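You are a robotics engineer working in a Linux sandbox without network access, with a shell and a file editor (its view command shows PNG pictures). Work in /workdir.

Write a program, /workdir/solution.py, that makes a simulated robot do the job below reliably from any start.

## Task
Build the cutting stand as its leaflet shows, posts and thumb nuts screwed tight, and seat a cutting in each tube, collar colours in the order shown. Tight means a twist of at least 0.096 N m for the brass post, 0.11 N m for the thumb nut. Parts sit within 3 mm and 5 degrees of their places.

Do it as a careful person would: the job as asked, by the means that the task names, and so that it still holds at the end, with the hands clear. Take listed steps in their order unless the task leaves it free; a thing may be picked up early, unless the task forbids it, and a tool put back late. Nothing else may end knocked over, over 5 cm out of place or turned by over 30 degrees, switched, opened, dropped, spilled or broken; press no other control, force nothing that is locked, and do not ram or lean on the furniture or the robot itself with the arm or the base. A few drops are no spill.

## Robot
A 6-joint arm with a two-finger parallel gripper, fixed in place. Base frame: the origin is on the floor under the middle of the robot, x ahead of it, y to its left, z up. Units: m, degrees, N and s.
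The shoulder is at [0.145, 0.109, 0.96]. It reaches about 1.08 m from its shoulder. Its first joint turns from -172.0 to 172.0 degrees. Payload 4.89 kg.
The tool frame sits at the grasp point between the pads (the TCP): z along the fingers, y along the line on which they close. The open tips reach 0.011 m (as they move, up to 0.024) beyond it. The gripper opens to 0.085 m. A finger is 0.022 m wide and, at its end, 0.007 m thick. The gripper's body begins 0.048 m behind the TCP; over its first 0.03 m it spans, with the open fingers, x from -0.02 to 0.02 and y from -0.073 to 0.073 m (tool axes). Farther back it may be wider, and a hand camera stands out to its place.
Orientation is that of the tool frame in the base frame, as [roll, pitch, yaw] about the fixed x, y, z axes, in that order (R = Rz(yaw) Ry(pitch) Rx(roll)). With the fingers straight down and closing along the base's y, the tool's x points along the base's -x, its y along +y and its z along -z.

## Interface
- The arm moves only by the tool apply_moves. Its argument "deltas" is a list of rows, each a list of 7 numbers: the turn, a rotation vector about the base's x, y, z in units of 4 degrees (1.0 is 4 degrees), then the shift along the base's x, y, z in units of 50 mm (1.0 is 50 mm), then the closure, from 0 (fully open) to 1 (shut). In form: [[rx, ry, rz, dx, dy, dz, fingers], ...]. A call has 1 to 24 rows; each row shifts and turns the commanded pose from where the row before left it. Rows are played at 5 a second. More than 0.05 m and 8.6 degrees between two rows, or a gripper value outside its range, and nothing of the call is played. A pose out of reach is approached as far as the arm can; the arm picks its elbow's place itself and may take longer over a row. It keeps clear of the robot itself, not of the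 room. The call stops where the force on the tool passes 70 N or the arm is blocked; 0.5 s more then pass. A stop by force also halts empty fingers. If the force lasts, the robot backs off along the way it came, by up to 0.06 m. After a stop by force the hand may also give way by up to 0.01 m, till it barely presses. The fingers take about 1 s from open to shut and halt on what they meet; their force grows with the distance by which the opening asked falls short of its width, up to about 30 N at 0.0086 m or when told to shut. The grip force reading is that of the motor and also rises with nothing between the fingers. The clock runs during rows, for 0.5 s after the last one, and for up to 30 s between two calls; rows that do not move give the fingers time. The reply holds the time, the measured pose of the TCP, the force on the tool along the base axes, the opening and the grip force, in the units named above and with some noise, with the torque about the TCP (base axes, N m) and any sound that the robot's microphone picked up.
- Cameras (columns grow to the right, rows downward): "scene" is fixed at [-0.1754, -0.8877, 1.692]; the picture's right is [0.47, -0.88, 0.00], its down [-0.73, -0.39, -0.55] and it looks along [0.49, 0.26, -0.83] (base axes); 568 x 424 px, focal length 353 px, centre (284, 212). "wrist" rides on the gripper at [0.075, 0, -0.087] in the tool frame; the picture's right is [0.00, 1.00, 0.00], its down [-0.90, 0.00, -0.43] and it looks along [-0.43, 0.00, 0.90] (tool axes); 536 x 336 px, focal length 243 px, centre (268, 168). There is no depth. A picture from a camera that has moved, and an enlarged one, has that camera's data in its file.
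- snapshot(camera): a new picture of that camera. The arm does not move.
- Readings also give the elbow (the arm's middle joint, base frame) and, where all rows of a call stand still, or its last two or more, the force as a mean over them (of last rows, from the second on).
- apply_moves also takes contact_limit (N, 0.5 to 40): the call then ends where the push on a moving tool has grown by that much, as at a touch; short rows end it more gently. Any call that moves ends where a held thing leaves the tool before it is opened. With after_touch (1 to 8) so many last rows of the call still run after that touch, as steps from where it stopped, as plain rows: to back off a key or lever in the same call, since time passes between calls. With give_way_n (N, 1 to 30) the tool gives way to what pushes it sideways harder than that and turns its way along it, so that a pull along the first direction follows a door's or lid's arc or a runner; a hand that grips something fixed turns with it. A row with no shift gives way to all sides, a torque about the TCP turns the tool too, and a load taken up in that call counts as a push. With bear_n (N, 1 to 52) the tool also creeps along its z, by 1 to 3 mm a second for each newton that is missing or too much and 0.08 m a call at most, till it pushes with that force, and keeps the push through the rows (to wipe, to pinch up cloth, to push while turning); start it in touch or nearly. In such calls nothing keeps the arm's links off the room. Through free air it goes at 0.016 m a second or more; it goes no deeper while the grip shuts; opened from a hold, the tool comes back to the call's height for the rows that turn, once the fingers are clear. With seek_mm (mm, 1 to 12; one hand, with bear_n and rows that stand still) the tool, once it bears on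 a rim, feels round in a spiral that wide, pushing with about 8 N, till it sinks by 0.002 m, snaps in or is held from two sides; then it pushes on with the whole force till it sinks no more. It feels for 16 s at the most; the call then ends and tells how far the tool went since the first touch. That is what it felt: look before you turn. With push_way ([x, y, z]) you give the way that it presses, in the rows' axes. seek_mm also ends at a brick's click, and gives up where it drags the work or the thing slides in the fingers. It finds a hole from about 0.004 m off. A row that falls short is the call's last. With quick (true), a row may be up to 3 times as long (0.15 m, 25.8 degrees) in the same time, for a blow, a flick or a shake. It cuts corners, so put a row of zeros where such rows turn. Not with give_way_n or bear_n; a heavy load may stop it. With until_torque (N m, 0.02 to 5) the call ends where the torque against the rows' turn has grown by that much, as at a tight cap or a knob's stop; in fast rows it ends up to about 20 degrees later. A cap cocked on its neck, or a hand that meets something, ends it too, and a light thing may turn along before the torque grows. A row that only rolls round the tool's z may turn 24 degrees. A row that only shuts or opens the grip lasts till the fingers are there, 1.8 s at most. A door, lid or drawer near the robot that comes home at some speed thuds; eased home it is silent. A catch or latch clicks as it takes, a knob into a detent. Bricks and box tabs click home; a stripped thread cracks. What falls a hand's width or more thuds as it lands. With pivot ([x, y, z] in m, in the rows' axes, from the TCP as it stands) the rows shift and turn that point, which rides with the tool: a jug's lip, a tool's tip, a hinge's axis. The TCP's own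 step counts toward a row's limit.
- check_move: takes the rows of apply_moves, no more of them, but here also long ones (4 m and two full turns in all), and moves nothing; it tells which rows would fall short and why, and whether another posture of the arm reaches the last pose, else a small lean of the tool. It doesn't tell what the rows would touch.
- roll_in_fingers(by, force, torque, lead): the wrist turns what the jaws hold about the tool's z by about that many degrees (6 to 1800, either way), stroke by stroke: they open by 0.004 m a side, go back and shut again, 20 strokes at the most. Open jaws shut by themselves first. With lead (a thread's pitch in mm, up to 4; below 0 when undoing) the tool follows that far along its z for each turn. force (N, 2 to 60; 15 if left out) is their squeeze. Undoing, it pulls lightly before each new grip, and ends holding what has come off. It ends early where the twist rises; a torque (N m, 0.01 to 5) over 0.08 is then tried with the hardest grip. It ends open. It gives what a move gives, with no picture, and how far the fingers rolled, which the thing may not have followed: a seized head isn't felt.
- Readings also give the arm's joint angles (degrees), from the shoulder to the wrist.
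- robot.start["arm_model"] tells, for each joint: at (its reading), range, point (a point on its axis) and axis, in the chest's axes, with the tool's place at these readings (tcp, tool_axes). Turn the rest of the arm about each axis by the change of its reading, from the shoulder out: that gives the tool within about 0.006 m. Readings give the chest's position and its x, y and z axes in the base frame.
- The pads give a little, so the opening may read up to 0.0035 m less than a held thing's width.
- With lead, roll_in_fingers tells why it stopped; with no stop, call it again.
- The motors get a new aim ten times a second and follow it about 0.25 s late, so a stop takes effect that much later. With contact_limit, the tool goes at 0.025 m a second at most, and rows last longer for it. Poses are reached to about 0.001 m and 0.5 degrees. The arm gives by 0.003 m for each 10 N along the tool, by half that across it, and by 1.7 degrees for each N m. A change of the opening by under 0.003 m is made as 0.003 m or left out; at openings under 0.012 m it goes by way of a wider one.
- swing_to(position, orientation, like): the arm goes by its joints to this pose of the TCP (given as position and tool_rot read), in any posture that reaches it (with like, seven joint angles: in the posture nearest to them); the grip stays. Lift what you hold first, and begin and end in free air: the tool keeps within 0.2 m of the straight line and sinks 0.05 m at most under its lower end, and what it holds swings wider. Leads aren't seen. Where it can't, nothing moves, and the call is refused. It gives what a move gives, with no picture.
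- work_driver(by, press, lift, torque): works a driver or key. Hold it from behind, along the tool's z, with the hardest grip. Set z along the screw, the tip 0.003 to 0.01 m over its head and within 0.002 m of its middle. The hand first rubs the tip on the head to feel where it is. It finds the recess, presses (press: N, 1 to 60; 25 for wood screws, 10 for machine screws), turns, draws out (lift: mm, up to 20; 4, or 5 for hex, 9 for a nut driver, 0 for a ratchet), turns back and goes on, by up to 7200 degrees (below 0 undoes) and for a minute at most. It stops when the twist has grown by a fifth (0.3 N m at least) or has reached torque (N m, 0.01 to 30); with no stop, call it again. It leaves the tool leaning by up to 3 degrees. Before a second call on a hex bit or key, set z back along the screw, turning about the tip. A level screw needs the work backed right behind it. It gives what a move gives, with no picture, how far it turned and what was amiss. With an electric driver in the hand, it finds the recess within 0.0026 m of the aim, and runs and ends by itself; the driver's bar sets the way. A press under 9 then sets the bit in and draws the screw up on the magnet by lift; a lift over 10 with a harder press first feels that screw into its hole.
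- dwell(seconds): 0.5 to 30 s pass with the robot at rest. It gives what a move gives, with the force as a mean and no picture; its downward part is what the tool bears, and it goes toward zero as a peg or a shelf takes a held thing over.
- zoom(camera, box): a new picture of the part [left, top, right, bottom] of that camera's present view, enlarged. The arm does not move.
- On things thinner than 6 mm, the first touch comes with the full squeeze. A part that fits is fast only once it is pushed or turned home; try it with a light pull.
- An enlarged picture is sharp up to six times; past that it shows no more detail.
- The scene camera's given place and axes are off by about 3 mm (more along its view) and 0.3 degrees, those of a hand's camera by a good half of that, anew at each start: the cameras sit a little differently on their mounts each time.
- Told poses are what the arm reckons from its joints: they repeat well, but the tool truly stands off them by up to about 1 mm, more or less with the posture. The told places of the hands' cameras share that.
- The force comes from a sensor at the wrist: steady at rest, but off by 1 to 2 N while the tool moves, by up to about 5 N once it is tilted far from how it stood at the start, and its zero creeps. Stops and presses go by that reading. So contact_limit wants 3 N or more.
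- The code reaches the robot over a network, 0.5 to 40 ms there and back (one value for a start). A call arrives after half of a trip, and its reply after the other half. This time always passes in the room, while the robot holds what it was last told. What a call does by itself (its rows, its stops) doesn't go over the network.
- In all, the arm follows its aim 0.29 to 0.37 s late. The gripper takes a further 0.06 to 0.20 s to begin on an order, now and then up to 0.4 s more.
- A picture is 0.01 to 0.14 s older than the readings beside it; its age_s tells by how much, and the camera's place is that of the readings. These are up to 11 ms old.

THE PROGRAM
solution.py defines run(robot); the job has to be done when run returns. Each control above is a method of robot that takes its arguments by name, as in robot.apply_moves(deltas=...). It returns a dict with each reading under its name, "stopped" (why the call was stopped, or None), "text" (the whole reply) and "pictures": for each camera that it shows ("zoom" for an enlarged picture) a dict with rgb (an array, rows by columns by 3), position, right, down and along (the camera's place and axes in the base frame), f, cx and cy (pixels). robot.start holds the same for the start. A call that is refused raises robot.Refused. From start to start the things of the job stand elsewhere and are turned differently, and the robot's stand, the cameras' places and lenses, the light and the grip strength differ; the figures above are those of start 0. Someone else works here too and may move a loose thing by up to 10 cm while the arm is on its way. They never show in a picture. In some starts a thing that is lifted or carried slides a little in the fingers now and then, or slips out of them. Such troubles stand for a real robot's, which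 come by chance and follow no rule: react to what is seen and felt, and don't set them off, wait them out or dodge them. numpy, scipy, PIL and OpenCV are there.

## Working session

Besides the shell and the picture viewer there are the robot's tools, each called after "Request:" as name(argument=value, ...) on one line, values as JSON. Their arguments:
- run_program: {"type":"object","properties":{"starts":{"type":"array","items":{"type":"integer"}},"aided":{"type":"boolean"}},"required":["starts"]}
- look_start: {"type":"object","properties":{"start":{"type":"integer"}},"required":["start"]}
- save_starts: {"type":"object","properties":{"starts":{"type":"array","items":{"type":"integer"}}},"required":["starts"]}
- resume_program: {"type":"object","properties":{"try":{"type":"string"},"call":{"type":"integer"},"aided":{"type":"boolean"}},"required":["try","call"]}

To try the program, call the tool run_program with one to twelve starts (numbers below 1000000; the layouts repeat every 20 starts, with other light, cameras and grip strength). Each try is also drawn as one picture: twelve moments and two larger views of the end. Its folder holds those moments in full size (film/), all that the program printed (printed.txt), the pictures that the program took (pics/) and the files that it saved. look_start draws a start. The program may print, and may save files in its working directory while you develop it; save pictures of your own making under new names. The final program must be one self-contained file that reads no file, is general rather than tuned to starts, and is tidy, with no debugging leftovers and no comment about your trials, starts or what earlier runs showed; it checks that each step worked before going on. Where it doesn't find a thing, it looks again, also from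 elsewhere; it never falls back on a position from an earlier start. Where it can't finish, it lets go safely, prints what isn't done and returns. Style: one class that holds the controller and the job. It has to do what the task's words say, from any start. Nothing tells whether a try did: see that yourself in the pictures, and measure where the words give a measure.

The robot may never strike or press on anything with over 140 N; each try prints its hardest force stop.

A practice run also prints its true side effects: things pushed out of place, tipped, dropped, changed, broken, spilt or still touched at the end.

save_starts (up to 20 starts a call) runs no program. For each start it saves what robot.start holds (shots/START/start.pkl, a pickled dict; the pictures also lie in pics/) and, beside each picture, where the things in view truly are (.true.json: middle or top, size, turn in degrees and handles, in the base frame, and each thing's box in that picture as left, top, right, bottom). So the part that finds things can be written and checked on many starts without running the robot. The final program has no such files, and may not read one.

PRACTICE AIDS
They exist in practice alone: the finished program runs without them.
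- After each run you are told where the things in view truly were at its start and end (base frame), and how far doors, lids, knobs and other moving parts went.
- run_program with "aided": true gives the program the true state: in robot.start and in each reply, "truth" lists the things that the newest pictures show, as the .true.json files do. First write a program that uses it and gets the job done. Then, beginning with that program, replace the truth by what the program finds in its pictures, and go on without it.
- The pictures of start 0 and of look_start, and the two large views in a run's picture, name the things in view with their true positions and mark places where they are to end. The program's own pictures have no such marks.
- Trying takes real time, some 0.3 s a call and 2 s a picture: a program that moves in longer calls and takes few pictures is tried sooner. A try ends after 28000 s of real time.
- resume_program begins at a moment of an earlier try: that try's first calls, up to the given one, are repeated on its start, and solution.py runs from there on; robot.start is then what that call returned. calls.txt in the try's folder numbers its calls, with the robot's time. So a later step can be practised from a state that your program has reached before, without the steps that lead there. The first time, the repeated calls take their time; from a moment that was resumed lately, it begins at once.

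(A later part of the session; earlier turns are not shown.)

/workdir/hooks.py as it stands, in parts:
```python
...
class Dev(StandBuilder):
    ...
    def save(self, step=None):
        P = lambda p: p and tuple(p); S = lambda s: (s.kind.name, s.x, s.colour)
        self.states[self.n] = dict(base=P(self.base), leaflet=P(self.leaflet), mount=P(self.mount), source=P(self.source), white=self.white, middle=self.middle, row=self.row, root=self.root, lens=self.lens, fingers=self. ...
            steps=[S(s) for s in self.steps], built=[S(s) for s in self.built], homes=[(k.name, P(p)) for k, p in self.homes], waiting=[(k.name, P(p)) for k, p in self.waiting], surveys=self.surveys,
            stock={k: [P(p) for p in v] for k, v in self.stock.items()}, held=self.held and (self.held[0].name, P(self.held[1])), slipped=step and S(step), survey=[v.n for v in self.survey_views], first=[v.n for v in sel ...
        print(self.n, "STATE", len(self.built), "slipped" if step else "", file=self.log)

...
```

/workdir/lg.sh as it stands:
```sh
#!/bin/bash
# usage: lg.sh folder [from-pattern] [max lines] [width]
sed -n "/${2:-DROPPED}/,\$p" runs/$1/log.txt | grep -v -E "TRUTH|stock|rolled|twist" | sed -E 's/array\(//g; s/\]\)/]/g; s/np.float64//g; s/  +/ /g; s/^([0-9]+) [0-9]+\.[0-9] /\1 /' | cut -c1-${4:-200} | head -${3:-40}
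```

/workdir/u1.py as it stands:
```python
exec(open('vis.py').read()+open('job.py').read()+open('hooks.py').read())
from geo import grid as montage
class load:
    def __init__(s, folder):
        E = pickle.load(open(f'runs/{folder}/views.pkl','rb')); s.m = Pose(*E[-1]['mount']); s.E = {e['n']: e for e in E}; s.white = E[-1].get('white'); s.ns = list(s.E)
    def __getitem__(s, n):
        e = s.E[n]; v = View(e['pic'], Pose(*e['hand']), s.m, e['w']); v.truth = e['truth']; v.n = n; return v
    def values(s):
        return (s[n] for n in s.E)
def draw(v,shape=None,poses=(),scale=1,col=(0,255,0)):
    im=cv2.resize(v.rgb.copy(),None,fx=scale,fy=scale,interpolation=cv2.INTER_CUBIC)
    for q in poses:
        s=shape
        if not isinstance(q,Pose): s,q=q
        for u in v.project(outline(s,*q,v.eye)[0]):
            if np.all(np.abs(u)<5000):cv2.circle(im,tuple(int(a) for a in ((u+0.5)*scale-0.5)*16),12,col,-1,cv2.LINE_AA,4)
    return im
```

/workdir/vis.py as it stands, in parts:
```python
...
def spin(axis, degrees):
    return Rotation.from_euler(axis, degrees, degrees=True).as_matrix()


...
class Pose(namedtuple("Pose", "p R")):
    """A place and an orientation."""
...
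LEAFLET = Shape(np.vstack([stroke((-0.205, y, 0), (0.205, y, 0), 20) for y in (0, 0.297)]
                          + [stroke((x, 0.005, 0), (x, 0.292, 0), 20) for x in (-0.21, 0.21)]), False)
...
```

Request:
run_program(starts=[120,121,122,123,124,125,126,127,128,129,130,131], aided=true)

```text
start 120: the program ran to its end; ended at 74 s after 40 calls; force stops 0; side effects: none; picture: runs/025_start120/film.png
truly, at the start (base frame, m): stand base middle [0.382, -0.711, 0.767], turned -134.0 degrees; tube rail middle [0.074, -0.941, 0.788], turned -45.0 degrees; glass tube middle [0.44, -0.412, 0.826], turned -135.0 degrees; pothos cutting middle [0.65, -0.464, 0.844], turned -45.0 degrees; glass tube middle [0.484, -0.455, 0.826], turned -135.0 degrees; inch plant cutting middle [0.518, -0.333, 0.843], turned -45.0 degrees; glass tube middle [0.528, -0.499, 0.826], turned -135.0 degrees; mint cutting middle [0.694, -0.508, 0.839], turned -45.0 degrees; glass tube middle [0.572, -0.543, 0.826], turned -135.0 degrees; coleus cutting middle [0.562, -0.377, 0.842], turned -45.0 degrees; glass tube middle [0.616, -0.586, 0.826], turned -135.0 degrees; pilea cutting middle [0.608, -0.419, 0.84], turned -45.0 degrees; brass post middle [0.141, -0.817, 0.819], turned -135.0 degrees; brass post middle [0.205, -0.881, 0.819], turned -135.0 degrees; thumb nut middle [0.069, -0.826, 0.782], turned -135.0 degrees; thumb nut middle [0.133, -0.889, 0.782], turned -135.0 degrees
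truly, at the end (base frame, m): stand base middle [0.382, -0.711, 0.767], turned -134.0 degrees; tube rail middle [0.074, -0.941, 0.788], turned -45.0 degrees; glass tube middle [0.44, -0.412, 0.826], turned -135.0 degrees; pothos cutting middle [0.65, -0.464, 0.844], turned -45.0 degrees; glass tube middle [0.484, -0.455, 0.826], turned -135.0 degrees; inch plant cutting middle [0.518, -0.333, 0.843], turned -45.0 degrees; glass tube middle [0.528, -0.499, 0.826], turned -135.0 degrees; mint cutting middle [0.694, -0.508, 0.839], turned -45.0 degrees; glass tube middle [0.572, -0.543, 0.826], turned -135.0 degrees; coleus cutting middle [0.562, -0.377, 0.842], turned -45.0 degrees; glass tube middle [0.616, -0.586, 0.826], turned -135.0 degrees; pilea cutting middle [0.608, -0.419, 0.84], turned -45.0 degrees; brass post middle [0.141, -0.817, 0.819], turned -135.0 degrees; brass post middle [0.205, -0.881, 0.819], turned -135.0 degrees; thumb nut middle [0.069, -0.826, 0.782], turned -135.0 degrees; thumb nut middle [0.133, -0.889, 0.782], turned -135.0 degrees
Not finished: the order of the collars could not be read from the leaflet. Not done: everything.
39 calls 74.2 s 11 cpu

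start 121: the program ran to its end; ended at 1161 s after 436 calls; force stops 0; side effects: none; picture: runs/025_start121/film.png
truly, at the start (base frame, m): stand base middle [0.32, -0.685, 0.767], turned -64.0 degrees; tube rail middle [0.088, -0.873, 0.788], turned -45.0 degrees; glass tube middle [0.425, -0.343, 0.826], turned -134.0 degrees; pothos cutting middle [0.636, -0.391, 0.844], turned -44.0 degrees; glass tube middle [0.47, -0.386, 0.826], turned -134.0 degrees; inch plant cutting middle [0.502, -0.262, 0.843], turned -44.0 degrees; glass tube middle [0.514, -0.429, 0.826], turned -134.0 degrees; mint cutting middle [0.681, -0.434, 0.839], turned -44.0 degrees; glass tube middle [0.559, -0.471, 0.826], turned -134.0 degrees; coleus cutting middle [0.546, -0.305, 0.842], turned -44.0 degrees; glass tube middle [0.604, -0.514, 0.826], turned -134.0 degrees; pilea cutting middle [0.593, -0.347, 0.84], turned -44.0 degrees; brass post middle [0.156, -0.75, 0.819], turned -135.0 degrees; brass post middle [0.219, -0.813, 0.819], turned -135.0 degrees; thumb nut middle [0.083, -0.758, 0.782], turned -135.0 degrees; thumb nut middle [0.147, -0.822, 0.782], turned -135.0 degrees
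truly, at the end (base frame, m): stand base middle [0.321, -0.685, 0.767], turned -64.0 degrees; tube rail middle [0.32, -0.684, 0.848], turned -64.0 degrees; glass tube middle [0.277, -0.595, 0.817], turned -155.0 degrees; pothos cutting middle [0.275, -0.595, 0.864], turned 117.0 degrees; glass tube middle [0.299, -0.64, 0.816], turned -154.0 degrees; inch plant cutting middle [0.297, -0.64, 0.863], turned 116.0 degrees; glass tube middle [0.321, -0.684, 0.816], turned -155.0 degrees; mint cutting middle [0.32, -0.685, 0.859], turned 116.0 degrees; glass tube middle [0.342, -0.73, 0.816], turned -154.0 degrees; coleus cutting middle [0.341, -0.731, 0.862], turned 116.0 degrees; glass tube middle [0.365, -0.774, 0.816], turned -155.0 degrees; pilea cutting middle [0.362, -0.776, 0.86], turned 116.0 degrees; brass post middle [0.259, -0.558, 0.818], turned -26.0 degrees; brass post middle [0.382, -0.812, 0.818], turned -29.0 degrees; thumb nut middle [0.259, -0.558, 0.862], turned -17.0 degrees; thumb nut middle [0.382, -0.812, 0.862], turned -30.0 degrees
The stand is built and the five cuttings are seated.
435 calls 1161.0 s 50 cpu

start 122: the program ran to its end; ended at 1093 s after 401 calls; force stops 0; side effects: none; picture: runs/025_start122/film.png
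truly, at the start (base frame, m): stand base middle [0.374, -0.739, 0.767], turned -123.0 degrees; tube rail middle [0.053, -0.909, 0.788], turned -45.0 degrees; glass tube middle [0.373, -0.39, 0.826], turned -132.0 degrees; pothos cutting middle [0.586, -0.432, 0.844], turned -42.0 degrees; glass tube middle [0.419, -0.431, 0.826], turned -132.0 degrees; inch plant cutting middle [0.447, -0.307, 0.843], turned -42.0 degrees; glass tube middle [0.465, -0.473, 0.826], turned -132.0 degrees; mint cutting middle [0.632, -0.473, 0.839], turned -42.0 degrees; glass tube middle [0.512, -0.514, 0.826], turned -132.0 degrees; coleus cutting middle [0.493, -0.349, 0.842], turned -42.0 degrees; glass tube middle [0.558, -0.556, 0.826], turned -132.0 degrees; pilea cutting middle [0.541, -0.389, 0.84], turned -42.0 degrees; brass post middle [0.12, -0.785, 0.819], turned -135.0 degrees; brass post middle [0.184, -0.849, 0.819], turned -135.0 degrees; thumb nut middle [0.048, -0.793, 0.782], turned -135.0 degrees; thumb nut middle [0.112, -0.857, 0.782], turned -135.0 degrees
truly, at the end (base frame, m): stand base middle [0.374, -0.739, 0.767], turned -123.0 degrees; tube rail middle [0.374, -0.738, 0.848], turned -123.0 degrees; glass tube middle [0.429, -0.655, 0.816], turned 156.0 degrees; pothos cutting middle [0.429, -0.655, 0.864], turned -123.0 degrees; glass tube middle [0.402, -0.697, 0.817], turned 156.0 degrees; inch plant cutting middle [0.402, -0.698, 0.863], turned -123.0 degrees; glass tube middle [0.375, -0.738, 0.816], turned 155.0 degrees; mint cutting middle [0.375, -0.739, 0.859], turned -123.0 degrees; glass tube middle [0.347, -0.78, 0.816], turned 155.0 degrees; coleus cutting middle [0.347, -0.781, 0.862], turned -123.0 degrees; glass tube middle [0.32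, -0.822, 0.816], turned 155.0 degrees; pilea cutting middle [0.322, -0.824, 0.86], turned -123.0 degrees; brass post middle [0.45, -0.621, 0.818], turned -82.0 degrees; brass post middle [0.297, -0.857, 0.818], turned -87.0 degrees; thumb nut middle [0.45, -0.621, 0.862], turned -70.0 degrees; thumb nut middle [0.297, -0.857, 0.862], turned -79.0 degrees
The stand is built and the five cuttings are seated.
400 calls 1092.7 s 40 cpu

start 123: the program ran to its end; ended at 1171 s after 441 calls; force stops 0; side effects: none; picture: runs/025_start123/film.png
truly, at the start (base frame, m): stand base middle [0.332, -0.605, 0.767], turned 102.0 degrees; tube rail middle [0.018, -0.873, 0.788], turned -45.0 degrees; glass tube middle [0.356, -0.335, 0.826], turned -132.0 degrees; pothos cutting middle [0.569, -0.377, 0.844], turned -42.0 degrees; glass tube middle [0.403, -0.376, 0.826], turned -132.0 degrees; inch plant cutting middle [0.431, -0.252, 0.843], turned -42.0 degrees; glass tube middle [0.449, -0.418, 0.826], turned -132.0 degrees; mint cutting middle [0.615, -0.418, 0.839], turned -42.0 degrees; glass tube middle [0.495, -0.459, 0.826], turned -132.0 degrees; coleus cutting middle [0.477, -0.294, 0.842], turned -42.0 degrees; glass tube middle [0.541, -0.501, 0.826], turned -132.0 degrees; pilea cutting middle [0.524, -0.334, 0.84], turned -42.0 degrees; brass post middle [0.085, -0.75, 0.819], turned -135.0 degrees; brass post middle [0.148, -0.813, 0.819], turned -135.0 degrees; thumb nut middle [0.013, -0.758, 0.782], turned -135.0 degrees; thumb nut middle [0.076, -0.822, 0.782], turned -135.0 degrees
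truly, at the end (base frame, m): stand base middle [0.332, -0.605, 0.767], turned 103.0 degrees; tube rail middle [0.333, -0.605, 0.848], turned -78.0 degrees; glass tube middle [0.354, -0.702, 0.816], turned -165.0 degrees; pothos cutting middle [0.355, -0.702, 0.864], turned -82.0 degrees; glass tube middle [0.344, -0.654, 0.816], turned -162.0 degrees; inch plant cutting middle [0.345, -0.654, 0.863], turned -84.0 degrees; glass tube middle [0.333, -0.606, 0.816], turned -159.0 degrees; mint cutting middle [0.334, -0.605, 0.859], turned -78.0 degrees; glass tube middle [0.322, -0.556, 0.816], turned -163.0 degrees; coleus cutting middle [0.323, -0.556, 0.862], turned -77.0 degrees; glass tube middle [0.311, -0.507, 0.816], turned -150.0 degrees; pilea cutting middle [0.314, -0.506, 0.86], turned -78.0 degrees; brass post middle [0.363, -0.743, 0.818], turned -37.0 degrees; brass post middle [0.302, -0.467, 0.818], turned -44.0 degrees; thumb nut middle [0.363, -0.743, 0.862], turned -29.0 degrees; thumb nut middle [0.302, -0.467, 0.862], turned -35.0 degrees
The stand is built and the five cuttings are seated.
440 calls 1170.5 s 56 cpu

start 124: the program ran to its end; ended at 1151 s after 413 calls; force stops 0; side effects: none; picture: runs/025_start124/film.png
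truly, at the start (base frame, m): stand base middle [0.418, -0.693, 0.767], turned -136.0 degrees; tube rail middle [0.124, -0.909, 0.788], turned -45.0 degrees; glass tube middle [0.468, -0.389, 0.826], turned -134.0 degrees; pothos cutting middle [0.679, -0.439, 0.844], turned -44.0 degrees; glass tube middle [0.513, -0.432, 0.826], turned -134.0 degrees; inch plant cutting middle [0.546, -0.309, 0.843], turned -44.0 degrees; glass tube middle [0.557, -0.475, 0.826], turned -134.0 degrees; mint cutting middle [0.723, -0.482, 0.839], turned -44.0 degrees; glass tube middle [0.602, -0.519, 0.826], turned -134.0 degrees; coleus cutting middle [0.59, -0.353, 0.842], turned -44.0 degrees; glass tube middle [0.646, -0.562, 0.826], turned -134.0 degrees; pilea cutting middle [0.636, -0.394, 0.84], turned -44.0 degrees; brass post middle [0.191, -0.785, 0.819], turned -135.0 degrees; brass post middle [0.255, -0.849, 0.819], turned -135.0 degrees; thumb nut middle [0.119, -0.793, 0.782], turned -135.0 degrees; thumb nut middle [0.182, -0.857, 0.782], turned -135.0 degrees
truly, at the end (base frame, m): stand base middle [0.418, -0.693, 0.767], turned -136.0 degrees; tube rail middle [0.418, -0.693, 0.848], turned -136.0 degrees; glass tube middle [0.49, -0.624, 0.816], turned 134.0 degrees; pothos cutting middle [0.49, -0.625, 0.864], turned -137.0 degrees; glass tube middle [0.454, -0.658, 0.816], turned 134.0 degrees; inch plant cutting middle [0.455, -0.66, 0.863], turned -136.0 degrees; glass tube middle [0.418, -0.694, 0.816], turned 133.0 degrees; mint cutting middle [0.418, -0.694, 0.859], turned -136.0 degrees; glass tube middle [0.382, -0.728, 0.816], turned 133.0 degrees; coleus cutting middle [0.383, -0.729, 0.862], turned -136.0 degrees; glass tube middle [0.346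, -0.763, 0.816], turned 133.0 degrees; pilea cutting middle [0.348, -0.765, 0.86], turned -136.0 degrees; brass post middle [0.519, -0.595, 0.818], turned -100.0 degrees; brass post middle [0.317, -0.791, 0.818], turned -104.0 degrees; thumb nut middle [0.519, -0.595, 0.862], turned -102.0 degrees; thumb nut middle [0.317, -0.791, 0.862], turned -101.0 degrees
The stand is built and the five cuttings are seated.
412 calls 1150.7 s 45 cpu

start 125: the program ran to its end; ended at 1202 s after 452 calls; force stops 0; side effects: none; picture: runs/025_start125/film.png
truly, at the start (base frame, m): stand base middle [0.258, -0.676, 0.767], turned -1.0 degrees; tube rail middle [-0.018, -0.909, 0.788], turned -45.0 degrees; glass tube middle [0.309, -0.373, 0.826], turned -132.0 degrees; pothos cutting middle [0.522, -0.415, 0.844], turned -42.0 degrees; glass tube middle [0.355, -0.415, 0.826], turned -132.0 degrees; inch plant cutting middle [0.384, -0.29, 0.843], turned -42.0 degrees; glass tube middle [0.401, -0.456, 0.826], turned -132.0 degrees; mint cutting middle [0.568, -0.457, 0.839], turned -42.0 degrees; glass tube middle [0.447, -0.498, 0.826], turned -132.0 degrees; coleus cutting middle [0.43, -0.332, 0.842], turned -42.0 degrees; glass tube middle [0.494, -0.539, 0.826], turned -132.0 degrees; pilea cutting middle [0.477, -0.372, 0.84], turned -42.0 degrees; brass post middle [0.049, -0.785, 0.819], turned -135.0 degrees; brass post middle [0.113, -0.849, 0.819], turned -135.0 degrees; thumb nut middle [-0.023, -0.793, 0.782], turned -135.0 degrees; thumb nut middle [0.041, -0.857, 0.782], turned -135.0 degrees
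truly, at the end (base frame, m): stand base middle [0.258, -0.675, 0.767], turned -1.0 degrees; tube rail middle [0.257, -0.675, 0.848], turned 0.0 degrees; glass tube middle [0.157, -0.675, 0.816], turned 104.0 degrees; pothos cutting middle [0.157, -0.675, 0.864], turned 179.0 degrees; glass tube middle [0.207, -0.675, 0.816], turned -79.0 degrees; inch plant cutting middle [0.208, -0.676, 0.863], turned 179.0 degrees; glass tube middle [0.258, -0.676, 0.816], turned -79.0 degrees; mint cutting middle [0.258, -0.676, 0.859], turned 179.0 degrees; glass tube middle [0.307, -0.675, 0.816], turned -81.0 degrees; coleus cutting middle [0.308, -0.676, 0.862], turned -180.0 degrees; glass tube middle [0.357, -0.676, 0.816], turned -82.0 degrees; pilea cutting middle [0.358, -0.679, 0.86], turned -180.0 degrees; brass post middle [0.117, -0.673, 0.818], turned -44.0 degrees; brass post middle [0.399, -0.677, 0.818], turned -140.0 degrees; thumb nut middle [0.399, -0.677, 0.862], turned -133.0 degrees; thumb nut middle [0.117, -0.673, 0.862], turned -39.0 degrees
The stand is built and the five cuttings are seated.
451 calls 1201.5 s 77 cpu

start 126: the program ran to its end; ended at 1474 s after 493 calls; force stops 0; side effects: none; picture: runs/025_start126/film.png
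truly, at the start (base frame, m): stand base middle [0.307, -0.727, 0.767], turned -145.0 degrees; tube rail middle [0.018, -0.944, 0.788], turned -45.0 degrees; glass tube middle [0.366, -0.408, 0.826], turned -134.0 degrees; pothos cutting middle [0.577, -0.459, 0.844], turned -44.0 degrees; glass tube middle [0.411, -0.452, 0.826], turned -134.0 degrees; inch plant cutting middle [0.444, -0.329, 0.843], turned -44.0 degrees; glass tube middle [0.455, -0.495, 0.826], turned -134.0 degrees; mint cutting middle [0.621, -0.502, 0.839], turned -44.0 degrees; glass tube middle [0.499, -0.538, 0.826], turned -134.0 degrees; coleus cutting middle [0.488, -0.372, 0.842], turned -44.0 degrees; glass tube middle [0.544, -0.581, 0.826], turned -134.0 degrees; pilea cutting middle [0.534, -0.414, 0.84], turned -44.0 degrees; brass post middle [0.085, -0.82, 0.819], turned -135.0 degrees; brass post middle [0.148, -0.884, 0.819], turned -135.0 degrees; thumb nut middle [0.013, -0.829, 0.782], turned -135.0 degrees; thumb nut middle [0.076, -0.892, 0.782], turned -135.0 degrees
truly, at the end (base frame, m): stand base middle [0.307, -0.727, 0.767], turned -145.0 degrees; tube rail middle [0.308, -0.728, 0.848], turned -145.0 degrees; glass tube middle [0.389, -0.671, 0.816], turned 134.0 degrees; pothos cutting middle [0.389, -0.671, 0.864], turned -145.0 degrees; glass tube middle [0.347, -0.698, 0.816], turned 134.0 degrees; inch plant cutting middle [0.468, -0.445, 0.787], turned -129.0 degrees; glass tube middle [0.307, -0.727, 0.817], turned 134.0 degrees; mint cutting middle [0.621, -0.502, 0.839], turned -44.0 degrees; glass tube middle [0.267, -0.756, 0.816], turned 131.0 degrees; coleus cutting middle [0.488, -0.372, 0.842], turned -44.0 degrees; glass tube middle [0.225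, -0.785, 0.816], turned 131.0 degrees; pilea cutting middle [0.534, -0.414, 0.84], turned -44.0 degrees; brass post middle [0.422, -0.646, 0.818], turned -101.0 degrees; brass post middle [0.191, -0.808, 0.818], turned -106.0 degrees; thumb nut middle [0.422, -0.646, 0.862], turned -99.0 degrees; thumb nut middle [0.191, -0.808, 0.862], turned -102.0 degrees
Not finished: the white cutting at -50 mm could not be picked up. Not done: white cutting at -50 mm, red cutting at +0 mm, blue cutting at +50 mm, orange cutting at +100 mm.
492 calls 1474.3 s 230 cpu

start 127: the program ran to its end; ended at 1175 s after 427 calls; force stops 0; side effects: none; picture: runs/025_start127/film.png
truly, at the start (base frame, m): stand base middle [0.451, -0.645, 0.767], turned -139.0 degrees; tube rail middle [0.159, -0.873, 0.788], turned -45.0 degrees; glass tube middle [0.491, -0.359, 0.826], turned -128.0 degrees; pothos cutting middle [0.705, -0.387, 0.844], turned -38.0 degrees; glass tube middle [0.54, -0.397, 0.826], turned -128.0 degrees; inch plant cutting middle [0.56, -0.272, 0.843], turned -38.0 degrees; glass tube middle [0.588, -0.436, 0.826], turned -128.0 degrees; mint cutting middle [0.754, -0.425, 0.839], turned -38.0 degrees; glass tube middle [0.637, -0.474, 0.826], turned -128.0 degrees; coleus cutting middle [0.608, -0.31, 0.842], turned -38.0 degrees; glass tube middle [0.686, -0.512, 0.826], turned -128.0 degrees; pilea cutting middle [0.658, -0.347, 0.84], turned -38.0 degrees; brass post middle [0.226, -0.75, 0.819], turned -135.0 degrees; brass post middle [0.29, -0.813, 0.819], turned -135.0 degrees; thumb nut middle [0.154, -0.758, 0.782], turned -135.0 degrees; thumb nut middle [0.218, -0.822, 0.782], turned -135.0 degrees
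truly, at the end (base frame, m): stand base middle [0.45, -0.644, 0.767], turned -139.0 degrees; tube rail middle [0.451, -0.645, 0.848], turned -139.0 degrees; glass tube middle [0.526, -0.58, 0.816], turned 132.0 degrees; pothos cutting middle [0.527, -0.58, 0.864], turned -139.0 degrees; glass tube middle [0.488, -0.613, 0.816], turned 140.0 degrees; inch plant cutting middle [0.489, -0.613, 0.863], turned -139.0 degrees; glass tube middle [0.45, -0.645, 0.816], turned 132.0 degrees; mint cutting middle [0.451, -0.645, 0.859], turned -139.0 degrees; glass tube middle [0.413, -0.677, 0.816], turned 132.0 degrees; coleus cutting middle [0.413, -0.678, 0.862], turned -139.0 degrees; glass tube middle [0.374, -0.71, 0.816], turned 132.0 degrees; pilea cutting middle [0.377, -0.713, 0.86], turned -139.0 degrees; brass post middle [0.557, -0.552, 0.818], turned -104.0 degrees; brass post middle [0.343, -0.736, 0.818], turned -110.0 degrees; thumb nut middle [0.557, -0.552, 0.862], turned -108.0 degrees; thumb nut middle [0.343, -0.736, 0.862], turned -108.0 degrees
The stand is built and the five cuttings are seated.
426 calls 1175.4 s 53 cpu

start 128: the program ran to its end; ended at 1175 s after 431 calls; force stops 0; side effects: none; picture: runs/025_start128/film.png
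truly, at the start (base frame, m): stand base middle [0.352, -0.699, 0.767], turned -171.0 degrees; tube rail middle [0.053, -0.909, 0.788], turned -45.0 degrees; glass tube middle [0.395, -0.363, 0.826], turned -136.0 degrees; pothos cutting middle [0.603, -0.42, 0.844], turned -46.0 degrees; glass tube middle [0.438, -0.407, 0.826], turned -136.0 degrees; inch plant cutting middle [0.475, -0.286, 0.843], turned -46.0 degrees; glass tube middle [0.48, -0.452, 0.826], turned -136.0 degrees; mint cutting middle [0.646, -0.465, 0.839], turned -46.0 degrees; glass tube middle [0.523, -0.497, 0.826], turned -136.0 degrees; coleus cutting middle [0.518, -0.331, 0.842], turned -46.0 degrees; glass tube middle [0.566, -0.542, 0.826], turned -136.0 degrees; pilea cutting middle [0.562, -0.374, 0.84], turned -46.0 degrees; brass post middle [0.12, -0.785, 0.819], turned -135.0 degrees; brass post middle [0.184, -0.849, 0.819], turned -135.0 degrees; thumb nut middle [0.048, -0.793, 0.782], turned -135.0 degrees; thumb nut middle [0.112, -0.857, 0.782], turned -135.0 degrees
truly, at the end (base frame, m): stand base middle [0.352, -0.699, 0.767], turned -171.0 degrees; tube rail middle [0.352, -0.699, 0.848], turned 10.0 degrees; glass tube middle [0.45, -0.682, 0.816], turned -80.0 degrees; pothos cutting middle [0.45, -0.683, 0.864], turned -170.0 degrees; glass tube middle [0.402, -0.691, 0.816], turned -79.0 degrees; inch plant cutting middle [0.402, -0.692, 0.863], turned -170.0 degrees; glass tube middle [0.352, -0.699, 0.816], turned -79.0 degrees; mint cutting middle [0.352, -0.7, 0.859], turned -171.0 degrees; glass tube middle [0.302, -0.708, 0.816], turned 100.0 degrees; coleus cutting middle [0.302, -0.709, 0.862], turned -171.0 degrees; glass tube middle [0.253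, -0.716, 0.816], turned 100.0 degrees; pilea cutting middle [0.254, -0.719, 0.86], turned -170.0 degrees; brass post middle [0.213, -0.722, 0.818], turned -134.0 degrees; thumb nut middle [0.491, -0.675, 0.862], turned -128.0 degrees; thumb nut middle [0.213, -0.722, 0.862], turned -124.0 degrees; cutting stand leaflet middle [0.523, -0.862, 0.883], turned -135.0 degrees
The stand is built and the five cuttings are seated.
430 calls 1174.5 s 44 cpu

start 129: the program ran to its end; ended at 1324 s after 489 calls; force stops 0; side effects: none; picture: runs/025_start129/film.png
truly, at the start (base frame, m): stand base middle [0.434, -0.651, 0.767], turned -136.0 degrees; tube rail middle [0.159, -0.873, 0.788], turned -45.0 degrees; glass tube middle [0.512, -0.341, 0.826], turned -136.0 degrees; pothos cutting middle [0.721, -0.397, 0.844], turned -46.0 degrees; glass tube middle [0.555, -0.385, 0.826], turned -136.0 degrees; inch plant cutting middle [0.592, -0.263, 0.843], turned -46.0 degrees; glass tube middle [0.599, -0.43, 0.826], turned -136.0 degrees; mint cutting middle [0.765, -0.441, 0.839], turned -46.0 degrees; glass tube middle [0.642, -0.474, 0.826], turned -136.0 degrees; coleus cutting middle [0.635, -0.308, 0.842], turned -46.0 degrees; glass tube middle [0.685, -0.519, 0.826], turned -136.0 degrees; pilea cutting middle [0.68, -0.351, 0.84], turned -46.0 degrees; brass post middle [0.226, -0.75, 0.819], turned -135.0 degrees; brass post middle [0.29, -0.813, 0.819], turned -135.0 degrees; thumb nut middle [0.154, -0.758, 0.782], turned -135.0 degrees; thumb nut middle [0.218, -0.822, 0.782], turned -135.0 degrees
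truly, at the end (base frame, m): stand base middle [0.434, -0.651, 0.767], turned -136.0 degrees; tube rail middle [0.435, -0.651, 0.848], turned -136.0 degrees; glass tube middle [0.506, -0.581, 0.816], turned 125.0 degrees; pothos cutting middle [0.506, -0.582, 0.864], turned -135.0 degrees; glass tube middle [0.47, -0.617, 0.816], turned 124.0 degrees; inch plant cutting middle [0.471, -0.618, 0.863], turned -135.0 degrees; glass tube middle [0.434, -0.651, 0.816], turned 125.0 degrees; mint cutting middle [0.435, -0.652, 0.859], turned -136.0 degrees; glass tube middle [0.399, -0.686, 0.816], turned 125.0 degrees; coleus cutting middle [0.399, -0.687, 0.862], turned -130.0 degrees; glass tube middle [0.363, -0.721, 0.816], turned 126.0 degrees; pilea cutting middle [0.364, -0.723, 0.86], turned -136.0 degrees; brass post middle [0.535, -0.553, 0.818], turned -104.0 degrees; brass post middle [0.332, -0.749, 0.818], turned -89.0 degrees; thumb nut middle [0.535, -0.553, 0.862], turned -115.0 degrees; thumb nut middle [0.332, -0.749, 0.862], turned -118.0 degrees
The stand is built and the five cuttings are seated.
488 calls 1324.2 s 114 cpu

start 130: the program ran to its end; ended at 1134 s after 409 calls; force stops 0; side effects: none; picture: runs/025_start130/film.png
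truly, at the start (base frame, m): stand base middle [0.338, -0.614, 0.767], turned -118.0 degrees; tube rail middle [0.043, -0.83, 0.788], turned -45.0 degrees; glass tube middle [0.389, -0.296, 0.826], turned -135.0 degrees; pothos cutting middle [0.599, -0.351, 0.844], turned -45.0 degrees; glass tube middle [0.433, -0.34, 0.826], turned -135.0 degrees; inch plant cutting middle [0.469, -0.218, 0.843], turned -45.0 degrees; glass tube middle [0.476, -0.384, 0.826], turned -135.0 degrees; mint cutting middle [0.642, -0.395, 0.839], turned -45.0 degrees; glass tube middle [0.52, -0.428, 0.826], turned -135.0 degrees; coleus cutting middle [0.512, -0.262, 0.842], turned -45.0 degrees; glass tube middle [0.563, -0.472, 0.826], turned -135.0 degrees; pilea cutting middle [0.557, -0.305, 0.84], turned -45.0 degrees; brass post middle [0.11, -0.706, 0.819], turned -135.0 degrees; brass post middle [0.174, -0.77, 0.819], turned -135.0 degrees; thumb nut middle [0.038, -0.715, 0.782], turned -135.0 degrees; thumb nut middle [0.102, -0.778, 0.782], turned -135.0 degrees
truly, at the end (base frame, m): stand base middle [0.338, -0.614, 0.767], turned -118.0 degrees; tube rail middle [0.338, -0.613, 0.848], turned -118.0 degrees; glass tube middle [0.386, -0.525, 0.816], turned 144.0 degrees; pothos cutting middle [0.386, -0.526, 0.864], turned -118.0 degrees; glass tube middle [0.362, -0.57, 0.816], turned 148.0 degrees; inch plant cutting middle [0.363, -0.57, 0.863], turned -118.0 degrees; glass tube middle [0.339, -0.614, 0.816], turned 148.0 degrees; mint cutting middle [0.339, -0.614, 0.859], turned -118.0 degrees; glass tube middle [0.315, -0.657, 0.816], turned 149.0 degrees; coleus cutting middle [0.316, -0.658, 0.862], turned -112.0 degrees; glass tube middle [0.291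, -0.701, 0.816], turned 150.0 degrees; pilea cutting middle [0.293, -0.703, 0.86], turned -118.0 degrees; brass post middle [0.404, -0.489, 0.818], turned -78.0 degrees; thumb nut middle [0.404, -0.489, 0.862], turned -65.0 degrees; thumb nut middle [0.271, -0.738, 0.862], turned -75.0 degrees; cutting stand leaflet middle [0.468, -0.822, 0.883], turned -139.0 degrees
The stand is built and the five cuttings are seated.
408 calls 1133.7 s 45 cpu

start 131: the program ran to its end; ended at 1194 s after 422 calls; force stops 0; side effects: none; picture: runs/025_start131/film.png
truly, at the start (base frame, m): stand base middle [0.451, -0.58, 0.767], turned -135.0 degrees; tube rail middle [0.159, -0.803, 0.788], turned -45.0 degrees; glass tube middle [0.503, -0.284, 0.826], turned -135.0 degrees; pothos cutting middle [0.713, -0.337, 0.844], turned -45.0 degrees; glass tube middle [0.547, -0.327, 0.826], turned -135.0 degrees; inch plant cutting middle [0.581, -0.205, 0.843], turned -45.0 degrees; glass tube middle [0.59, -0.371, 0.826], turned -135.0 degrees; mint cutting middle [0.756, -0.381, 0.839], turned -45.0 degrees; glass tube middle [0.634, -0.415, 0.826], turned -135.0 degrees; coleus cutting middle [0.625, -0.249, 0.842], turned -45.0 degrees; glass tube middle [0.678, -0.459, 0.826], turned -135.0 degrees; pilea cutting middle [0.67, -0.291, 0.84], turned -45.0 degrees; brass post middle [0.226, -0.679, 0.819], turned -135.0 degrees; brass post middle [0.29, -0.742, 0.819], turned -135.0 degrees; thumb nut middle [0.154, -0.687, 0.782], turned -135.0 degrees; thumb nut middle [0.218, -0.751, 0.782], turned -135.0 degrees
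truly, at the end (base frame, m): stand base middle [0.45, -0.58, 0.767], turned -135.0 degrees; tube rail middle [0.451, -0.579, 0.848], turned -134.0 degrees; glass tube middle [0.522, -0.509, 0.816], turned 123.0 degrees; pothos cutting middle [0.522, -0.509, 0.864], turned -129.0 degrees; glass tube middle [0.486, -0.545, 0.816], turned 123.0 degrees; inch plant cutting middle [0.487, -0.546, 0.863], turned -134.0 degrees; glass tube middle [0.451, -0.58, 0.816], turned 125.0 degrees; mint cutting middle [0.452, -0.581, 0.859], turned -135.0 degrees; glass tube middle [0.416, -0.615, 0.816], turned 126.0 degrees; coleus cutting middle [0.416, -0.616, 0.862], turned -134.0 degrees; glass tube middle [0.381, -0.651, 0.816], turned 125.0 degrees; pilea cutting middle [0.383, -0.653, 0.86], turned -128.0 degrees; brass post middle [0.549, -0.479, 0.818], turned -103.0 degrees; brass post middle [0.351, -0.68, 0.818], turned -107.0 degrees; thumb nut middle [0.549, -0.479, 0.862], turned -94.0 degrees; thumb nut middle [0.351, -0.68, 0.862], turned -99.0 degrees
The stand is built and the five cuttings are seated.
421 calls 1193.9 s 77 cpu
```

```bash
cd /workdir && cp job.py job_025.py && cp vis.py vis_025.py; ./lg.sh 025_start120 leaflet 20 170; cat > ev.sh <<'EOF'
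#!/bin/bash
# odd events of a batch
for d in runs/$1_start*; do echo "== ${d#runs/}"; grep -E "SLIPPED|lost|missed|ADOPT|sighted|examined|measured|bed|final hold|slide|lowered .* [123] \[|!|Trace" $d/log.txt | sed -E 's/array\(//g; s/\]\)/]/g; s/np.float64//g; s/  +/ /g; s/^([0-9]+) [0-9]+\.[0-9] /\1 /' | cut -c1-${2:-150} | head -${3:-12}; done
EOF
chmod +x ev.sh; ./ev.sh 025 150 14
```

```text
13 leaflet 0.594 [ 0.4645 -0.8293 0.7551] yaw -132.4 tilt 59.7 way 138
13 leaflet 0.618 [ 0.5394 -0.7463 0.7562] yaw -131.8 tilt 59.9 way 139
25 base 0.951 [ 0.3817 -0.711 0.7727] yaw 45.6 tilt 0.0 ERR [-0.3 -0. 0.7] tyaw -134.0 ttilt 0 [ 74. -0. -88.7]
27 base 0.952 [ 0.3817 -0.711 0.7726] yaw 45.5 tilt 0.0 ERR [-0.3 -0. 0.6] tyaw -134.0 ttilt 0 [ 74.2 -0.3 -88.6]
30 base 0.951 [ 0.3817 -0.711 0.7727] yaw 45.5 tilt 0.0 ERR [-0.3 -0. 0.7] tyaw -134.0 ttilt 0 [ 74.1 -0.3 -88.6]
32 plate 0.5738433
34 order ['orange', 'yellow', 'white', 'red', 'blue'] 0.366 0.375
36 order ['orange', 'yellow', 'white', 'red', 'blue'] 0.370 0.379
38 order ['orange', 'yellow', 'white', 'red', 'blue'] 0.361 0.370
== 025_start120
== 025_start121
240 lowered tube 1 [-0.0002 0.0004 0. ] [-0.5, 1.8, 1.0] True
266 lowered tube 1 [-0.0003 0.0006 0.0033] [-0.5, 1.2, -1.1] True
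280 held tube 0.437 0.764 [-0.7 -0.1 -2.2] 0.000 ADOPT [ 0.6036 -0.5152 0.89 ] yaw -0.0 tilt 0.3 ERR [-0.5 -0.8 -1.5] tyaw -134.0 ttilt 0 w 0.0267
== 025_start122
252 lowered tube 1 [0.0006 0.0007 0.0001] [0.3, 0.8, -0.7] True
== 025_start123
 ! 65 apply_moves {'stopped': 'stopped in row 3: the held thing left the tool; the commanded pose is '} [0.1474, -0.813, 0.8686] [-0.4, -0.1, 1.7] 0.0
65 SLIPPED post [ 0.1474 -0.813 0.8686]
67 held post 0.332 0.956 [ -0. -0.2 -29.7] -0.000 ADOPT [ 0.1475 -0.8131 0.8043] yaw 0.0 tilt 0.2 ERR [ -0.1 -0.6 -29.8] tyaw -143.0 ttilt 0 w 0.0055
105 held rail 0.203 0.782 [-0. -0.2 -6.5] 0.080 ADOPT [ 0.3323 -0.6049 0.8969] yaw 102.7 tilt 0.2 ERR [ 0.3 -0.7 -5.9] tyaw -77.0 ttilt 0 w 0.0441
 ! 281 apply_moves {'stopped': 'stopped in row 4: the held thing left the tool; the commanded pose is '} [0.5405, -0.5004, 1.005] [0.4, 0.3, 0.1] 0.0
281 SLIPPED tube [ 0.5405 -0.5004 1.005 ]
283 lost tube 0.000
283 SLIPPED tube [ 0.5404 -0.5004 1.005 ]
293 sighted [((0.64), [ 0.544, -0.507, 0.776], 16), ((0.51), [ 0.746, -0.379, 0.783], 42), ((0.44), [ 0.757, -0.233, 0.767], 90), ((0.42), [ 0.696, -0
301 examined tube 0.545 [ 0.5439 -0.5075 0.7745] yaw 120.0 tilt 16.1 way 121 ERR [-0.6 -2. -2.1] tyaw -131.0 ttilt 15
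301 final hold tube 15.000
== 025_start124
350 held cutting 0.433 0.588 [ 1.4 -0.1 -2.3] 0.000 ADOPT [ 0.4185 -0.693 0.9572] yaw -136.2 tilt 0.4 ERR [ 0.3 -0.3 -3.2] tyaw -136.0 ttilt 0 w 0.021
== 025_start125
186 lowered thumb nut 1 [ 0. -0.0003 0.0087] [-0.7, 0.3, -0.5] True
296 lowered tube 1 [-0.0003 -0. 0.0002] [-2.2, -0.2, -1.3] True
== 025_start126
333 held cutting 0.316 0.522 [ 2.4 -0.2 -5.5] -0.000 ADOPT [ 0.4423 -0.3295 0.9794] yaw -43.6 tilt 0.0 ERR [ 2.3 0.2 -1.4] tyaw -44.0 ttilt 0 w 0.0203
 ! 334 apply_moves {'stopped': 'stopped in row 6: the held thing left the tool; the commanded pose is ', 'heard': 'thud'} [0.397, -0.461, 1.0325] [-0.
334 SLIPPED cutting [ 0.397 -0.461 1.0325]
336 lost cutting 0.018
336 SLIPPED cutting [ 0.3969 -0.461 1.0324]
344 sighted [((0.59), [ 0.47 , -0.449, 0.787], 84), ((0.29), [ 0.462, -0.445, 0.806], 45), ((0.25), [ 0.568, -0.675, 0.828], 69), ((0.23), [ 0.473, -0
353 examined cutting 0.455 [ 0.4702 -0.4489 0.7896] yaw -57.6 tilt 87.4 way -55 ERR [-1.8 1.8 2.3] tyaw -129.0 ttilt 78
375 sighted [((0.64), [ 0.248, -1.094, 0.752], 0), ((0.64), [ 0.248, -1.094, 0.752], 0), ((0.4), [ 0.474, -0.455, 0.782], 0), ((0.35), [ 0.475, -0.445
381 examined cutting 0.375 [ 0.2447 -1.0943 0.7532] yaw 0.0 tilt 0.0 ERR [-144.3 -423.3 -117.8] tyaw -145.0 ttilt 0
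389 examined cutting 0.681 [ 0.4709 -0.4506 0.7895] yaw -46.0 tilt 77.6 way -52 ERR [-1.3 -0.2 1. ] tyaw -129.0 ttilt 78
398 examined cutting 0.193 [ 0.3181 -0.6885 0.7859] yaw 122.5 tilt 87.3 way 125 ERR [-66.9 -23.2 -78.5] tyaw -145.0 ttilt 0
398 examined cutting
408 sighted [((0.38), [ 0.472, -0.456, 0.776], 0), ((0.32), [ 0.319, -0.676, 0.864], 96), ((0.3), [ 0.288, -0.7 , 0.851], 96), ((0.3), [ 0.245, -0.727
416 examined cutting 0.438 [ 0.47 -0.4493 0.788 ] yaw -57.0 tilt 88.2 way -54 ERR [-2.1 1.4 0.7] tyaw -129.0 ttilt 78
== 025_start127
116 lowered rail 1 [ 0.0003 -0.0006 0.0042] [-0.1, 0.4, 0.7] True
314 held cutting 0.374 0.527 [ 2.1 0.2 -4. ] -0.000 ADOPT [ 0.4484 -0.6446 1.0012] yaw -138.9 tilt 0.5 ERR [ 0.6 -0.2 0.8] tyaw -139.0 ttilt 0 w 0.020
== 025_start128
== 025_start129
 ! 76 apply_moves {'stopped': 'stopped in row 11: the held thing left the tool; the commanded pose is', 'heard': 'thud'} [0.4371, -0.6575, 0.9985] [-0
76 SLIPPED post [ 0.4371 -0.6575 0.9985]
78 lost post 0.000
78 SLIPPED post [ 0.4375 -0.6572 0.9987]
86 sighted [((0.71), [ 0.394, -0.702, 0.772], 0)]
94 examined post 0.836 [ 0.3941 -0.702 0.7721] yaw 0.0 tilt 0.0 ERR [1.1 1. 0.6] tyaw -111.0 ttilt 0
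 ! 203 apply_moves {'stopped': 'stopped in row 3: the held thing left the tool; the commanded pose is '} [0.1674, -0.7747, 0.8326] [0.0, 0.0, -0.7] 0.
203 SLIPPED thumb nut [ 0.1674 -0.7747 0.8326]
205 lost thumb nut 0.000
205 SLIPPED thumb nut [ 0.1674 -0.7747 0.8324]
225 lowered thumb nut 1 [-0.0001 -0. 0.0093] [-0.2, -0.7, 0.6] True
 ! 296 apply_moves {'stopped': 'stopped in row 4: the held thing left the tool; the commanded pose is '} [0.5989, -0.4283, 1.0054] [-0.3, 0.1, -0.3] 0
296 SLIPPED tube [ 0.5989 -0.4283 1.0054]
298 lost tube 0.000
== 025_start130
195 lowered tube 1 [ 0.0005 0.0001 -0.0001] [-0.2, 0.3, 0.0] True
245 lowered tube 1 [ 0.0005 0.0005 -0.0001] [-0.2, 0.2, -0.3] True
292 lowered tube 1 [0.0004 0.0008 0.0003] [0.8, 3.2, 1.1] True
== 025_start131
211 held tube 0.574 0.834 [ 0.3 0. -4.4] 0.000 ADOPT [ 0.4868 -0.5443 0.8752] yaw -100.8 tilt 0.4 ERR [-0.6 -0.1 -2.7] tyaw 123.0 ttilt 1 w 0.0263
```

```bash
cd /workdir && cat > u11.py <<'EOF'
exec(open('u1.py').read())
from PIL import Image
V=load('025_start120'); print(V.ns); print([t for e in V.E.values() for t in e['truth'] if 'leaflet' in t['name']][:1])
A=[Pose(np.array(p),spin('z',y)@spin('x',60)) for p,y in (((0.4645,-0.8293,0.7551),-132.4),((0.5394,-0.7463,0.7562),-131.8))]
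ims=[draw(V[n],LEAFLET,A[1:]) for n in V.ns[3:6]]+[V[34].rgb]
W=load('025_start126'); ims+=[W[n].rgb for n in W.ns if 381<n<=389]
montage(ims,4,'view/a.png')
i=Image.open('view/a.png');i.resize((1800,int(1800*i.size[1]/i.size[0]))).save('view/a.png')
EOF
python3 u11.py; grep -h " leaflet " runs/02[25]*/log.txt | awk '{print $4}' | sort | tr '\n' ' '
```

```text
[3, 5, 7, 9, 11, 13, 15, 17, 19, 21, 23, 25, 27, 30, 32, 34, 36, 38]
[]
0.594 0.616 0.618 0.660 0.676 0.689 0.698 0.698 0.705 0.706 0.710 0.714 0.719 0.736 0.749 0.753 0.826 0.833 0.867 0.897 0.925 0.927 0.958 0.972 0.975 
```

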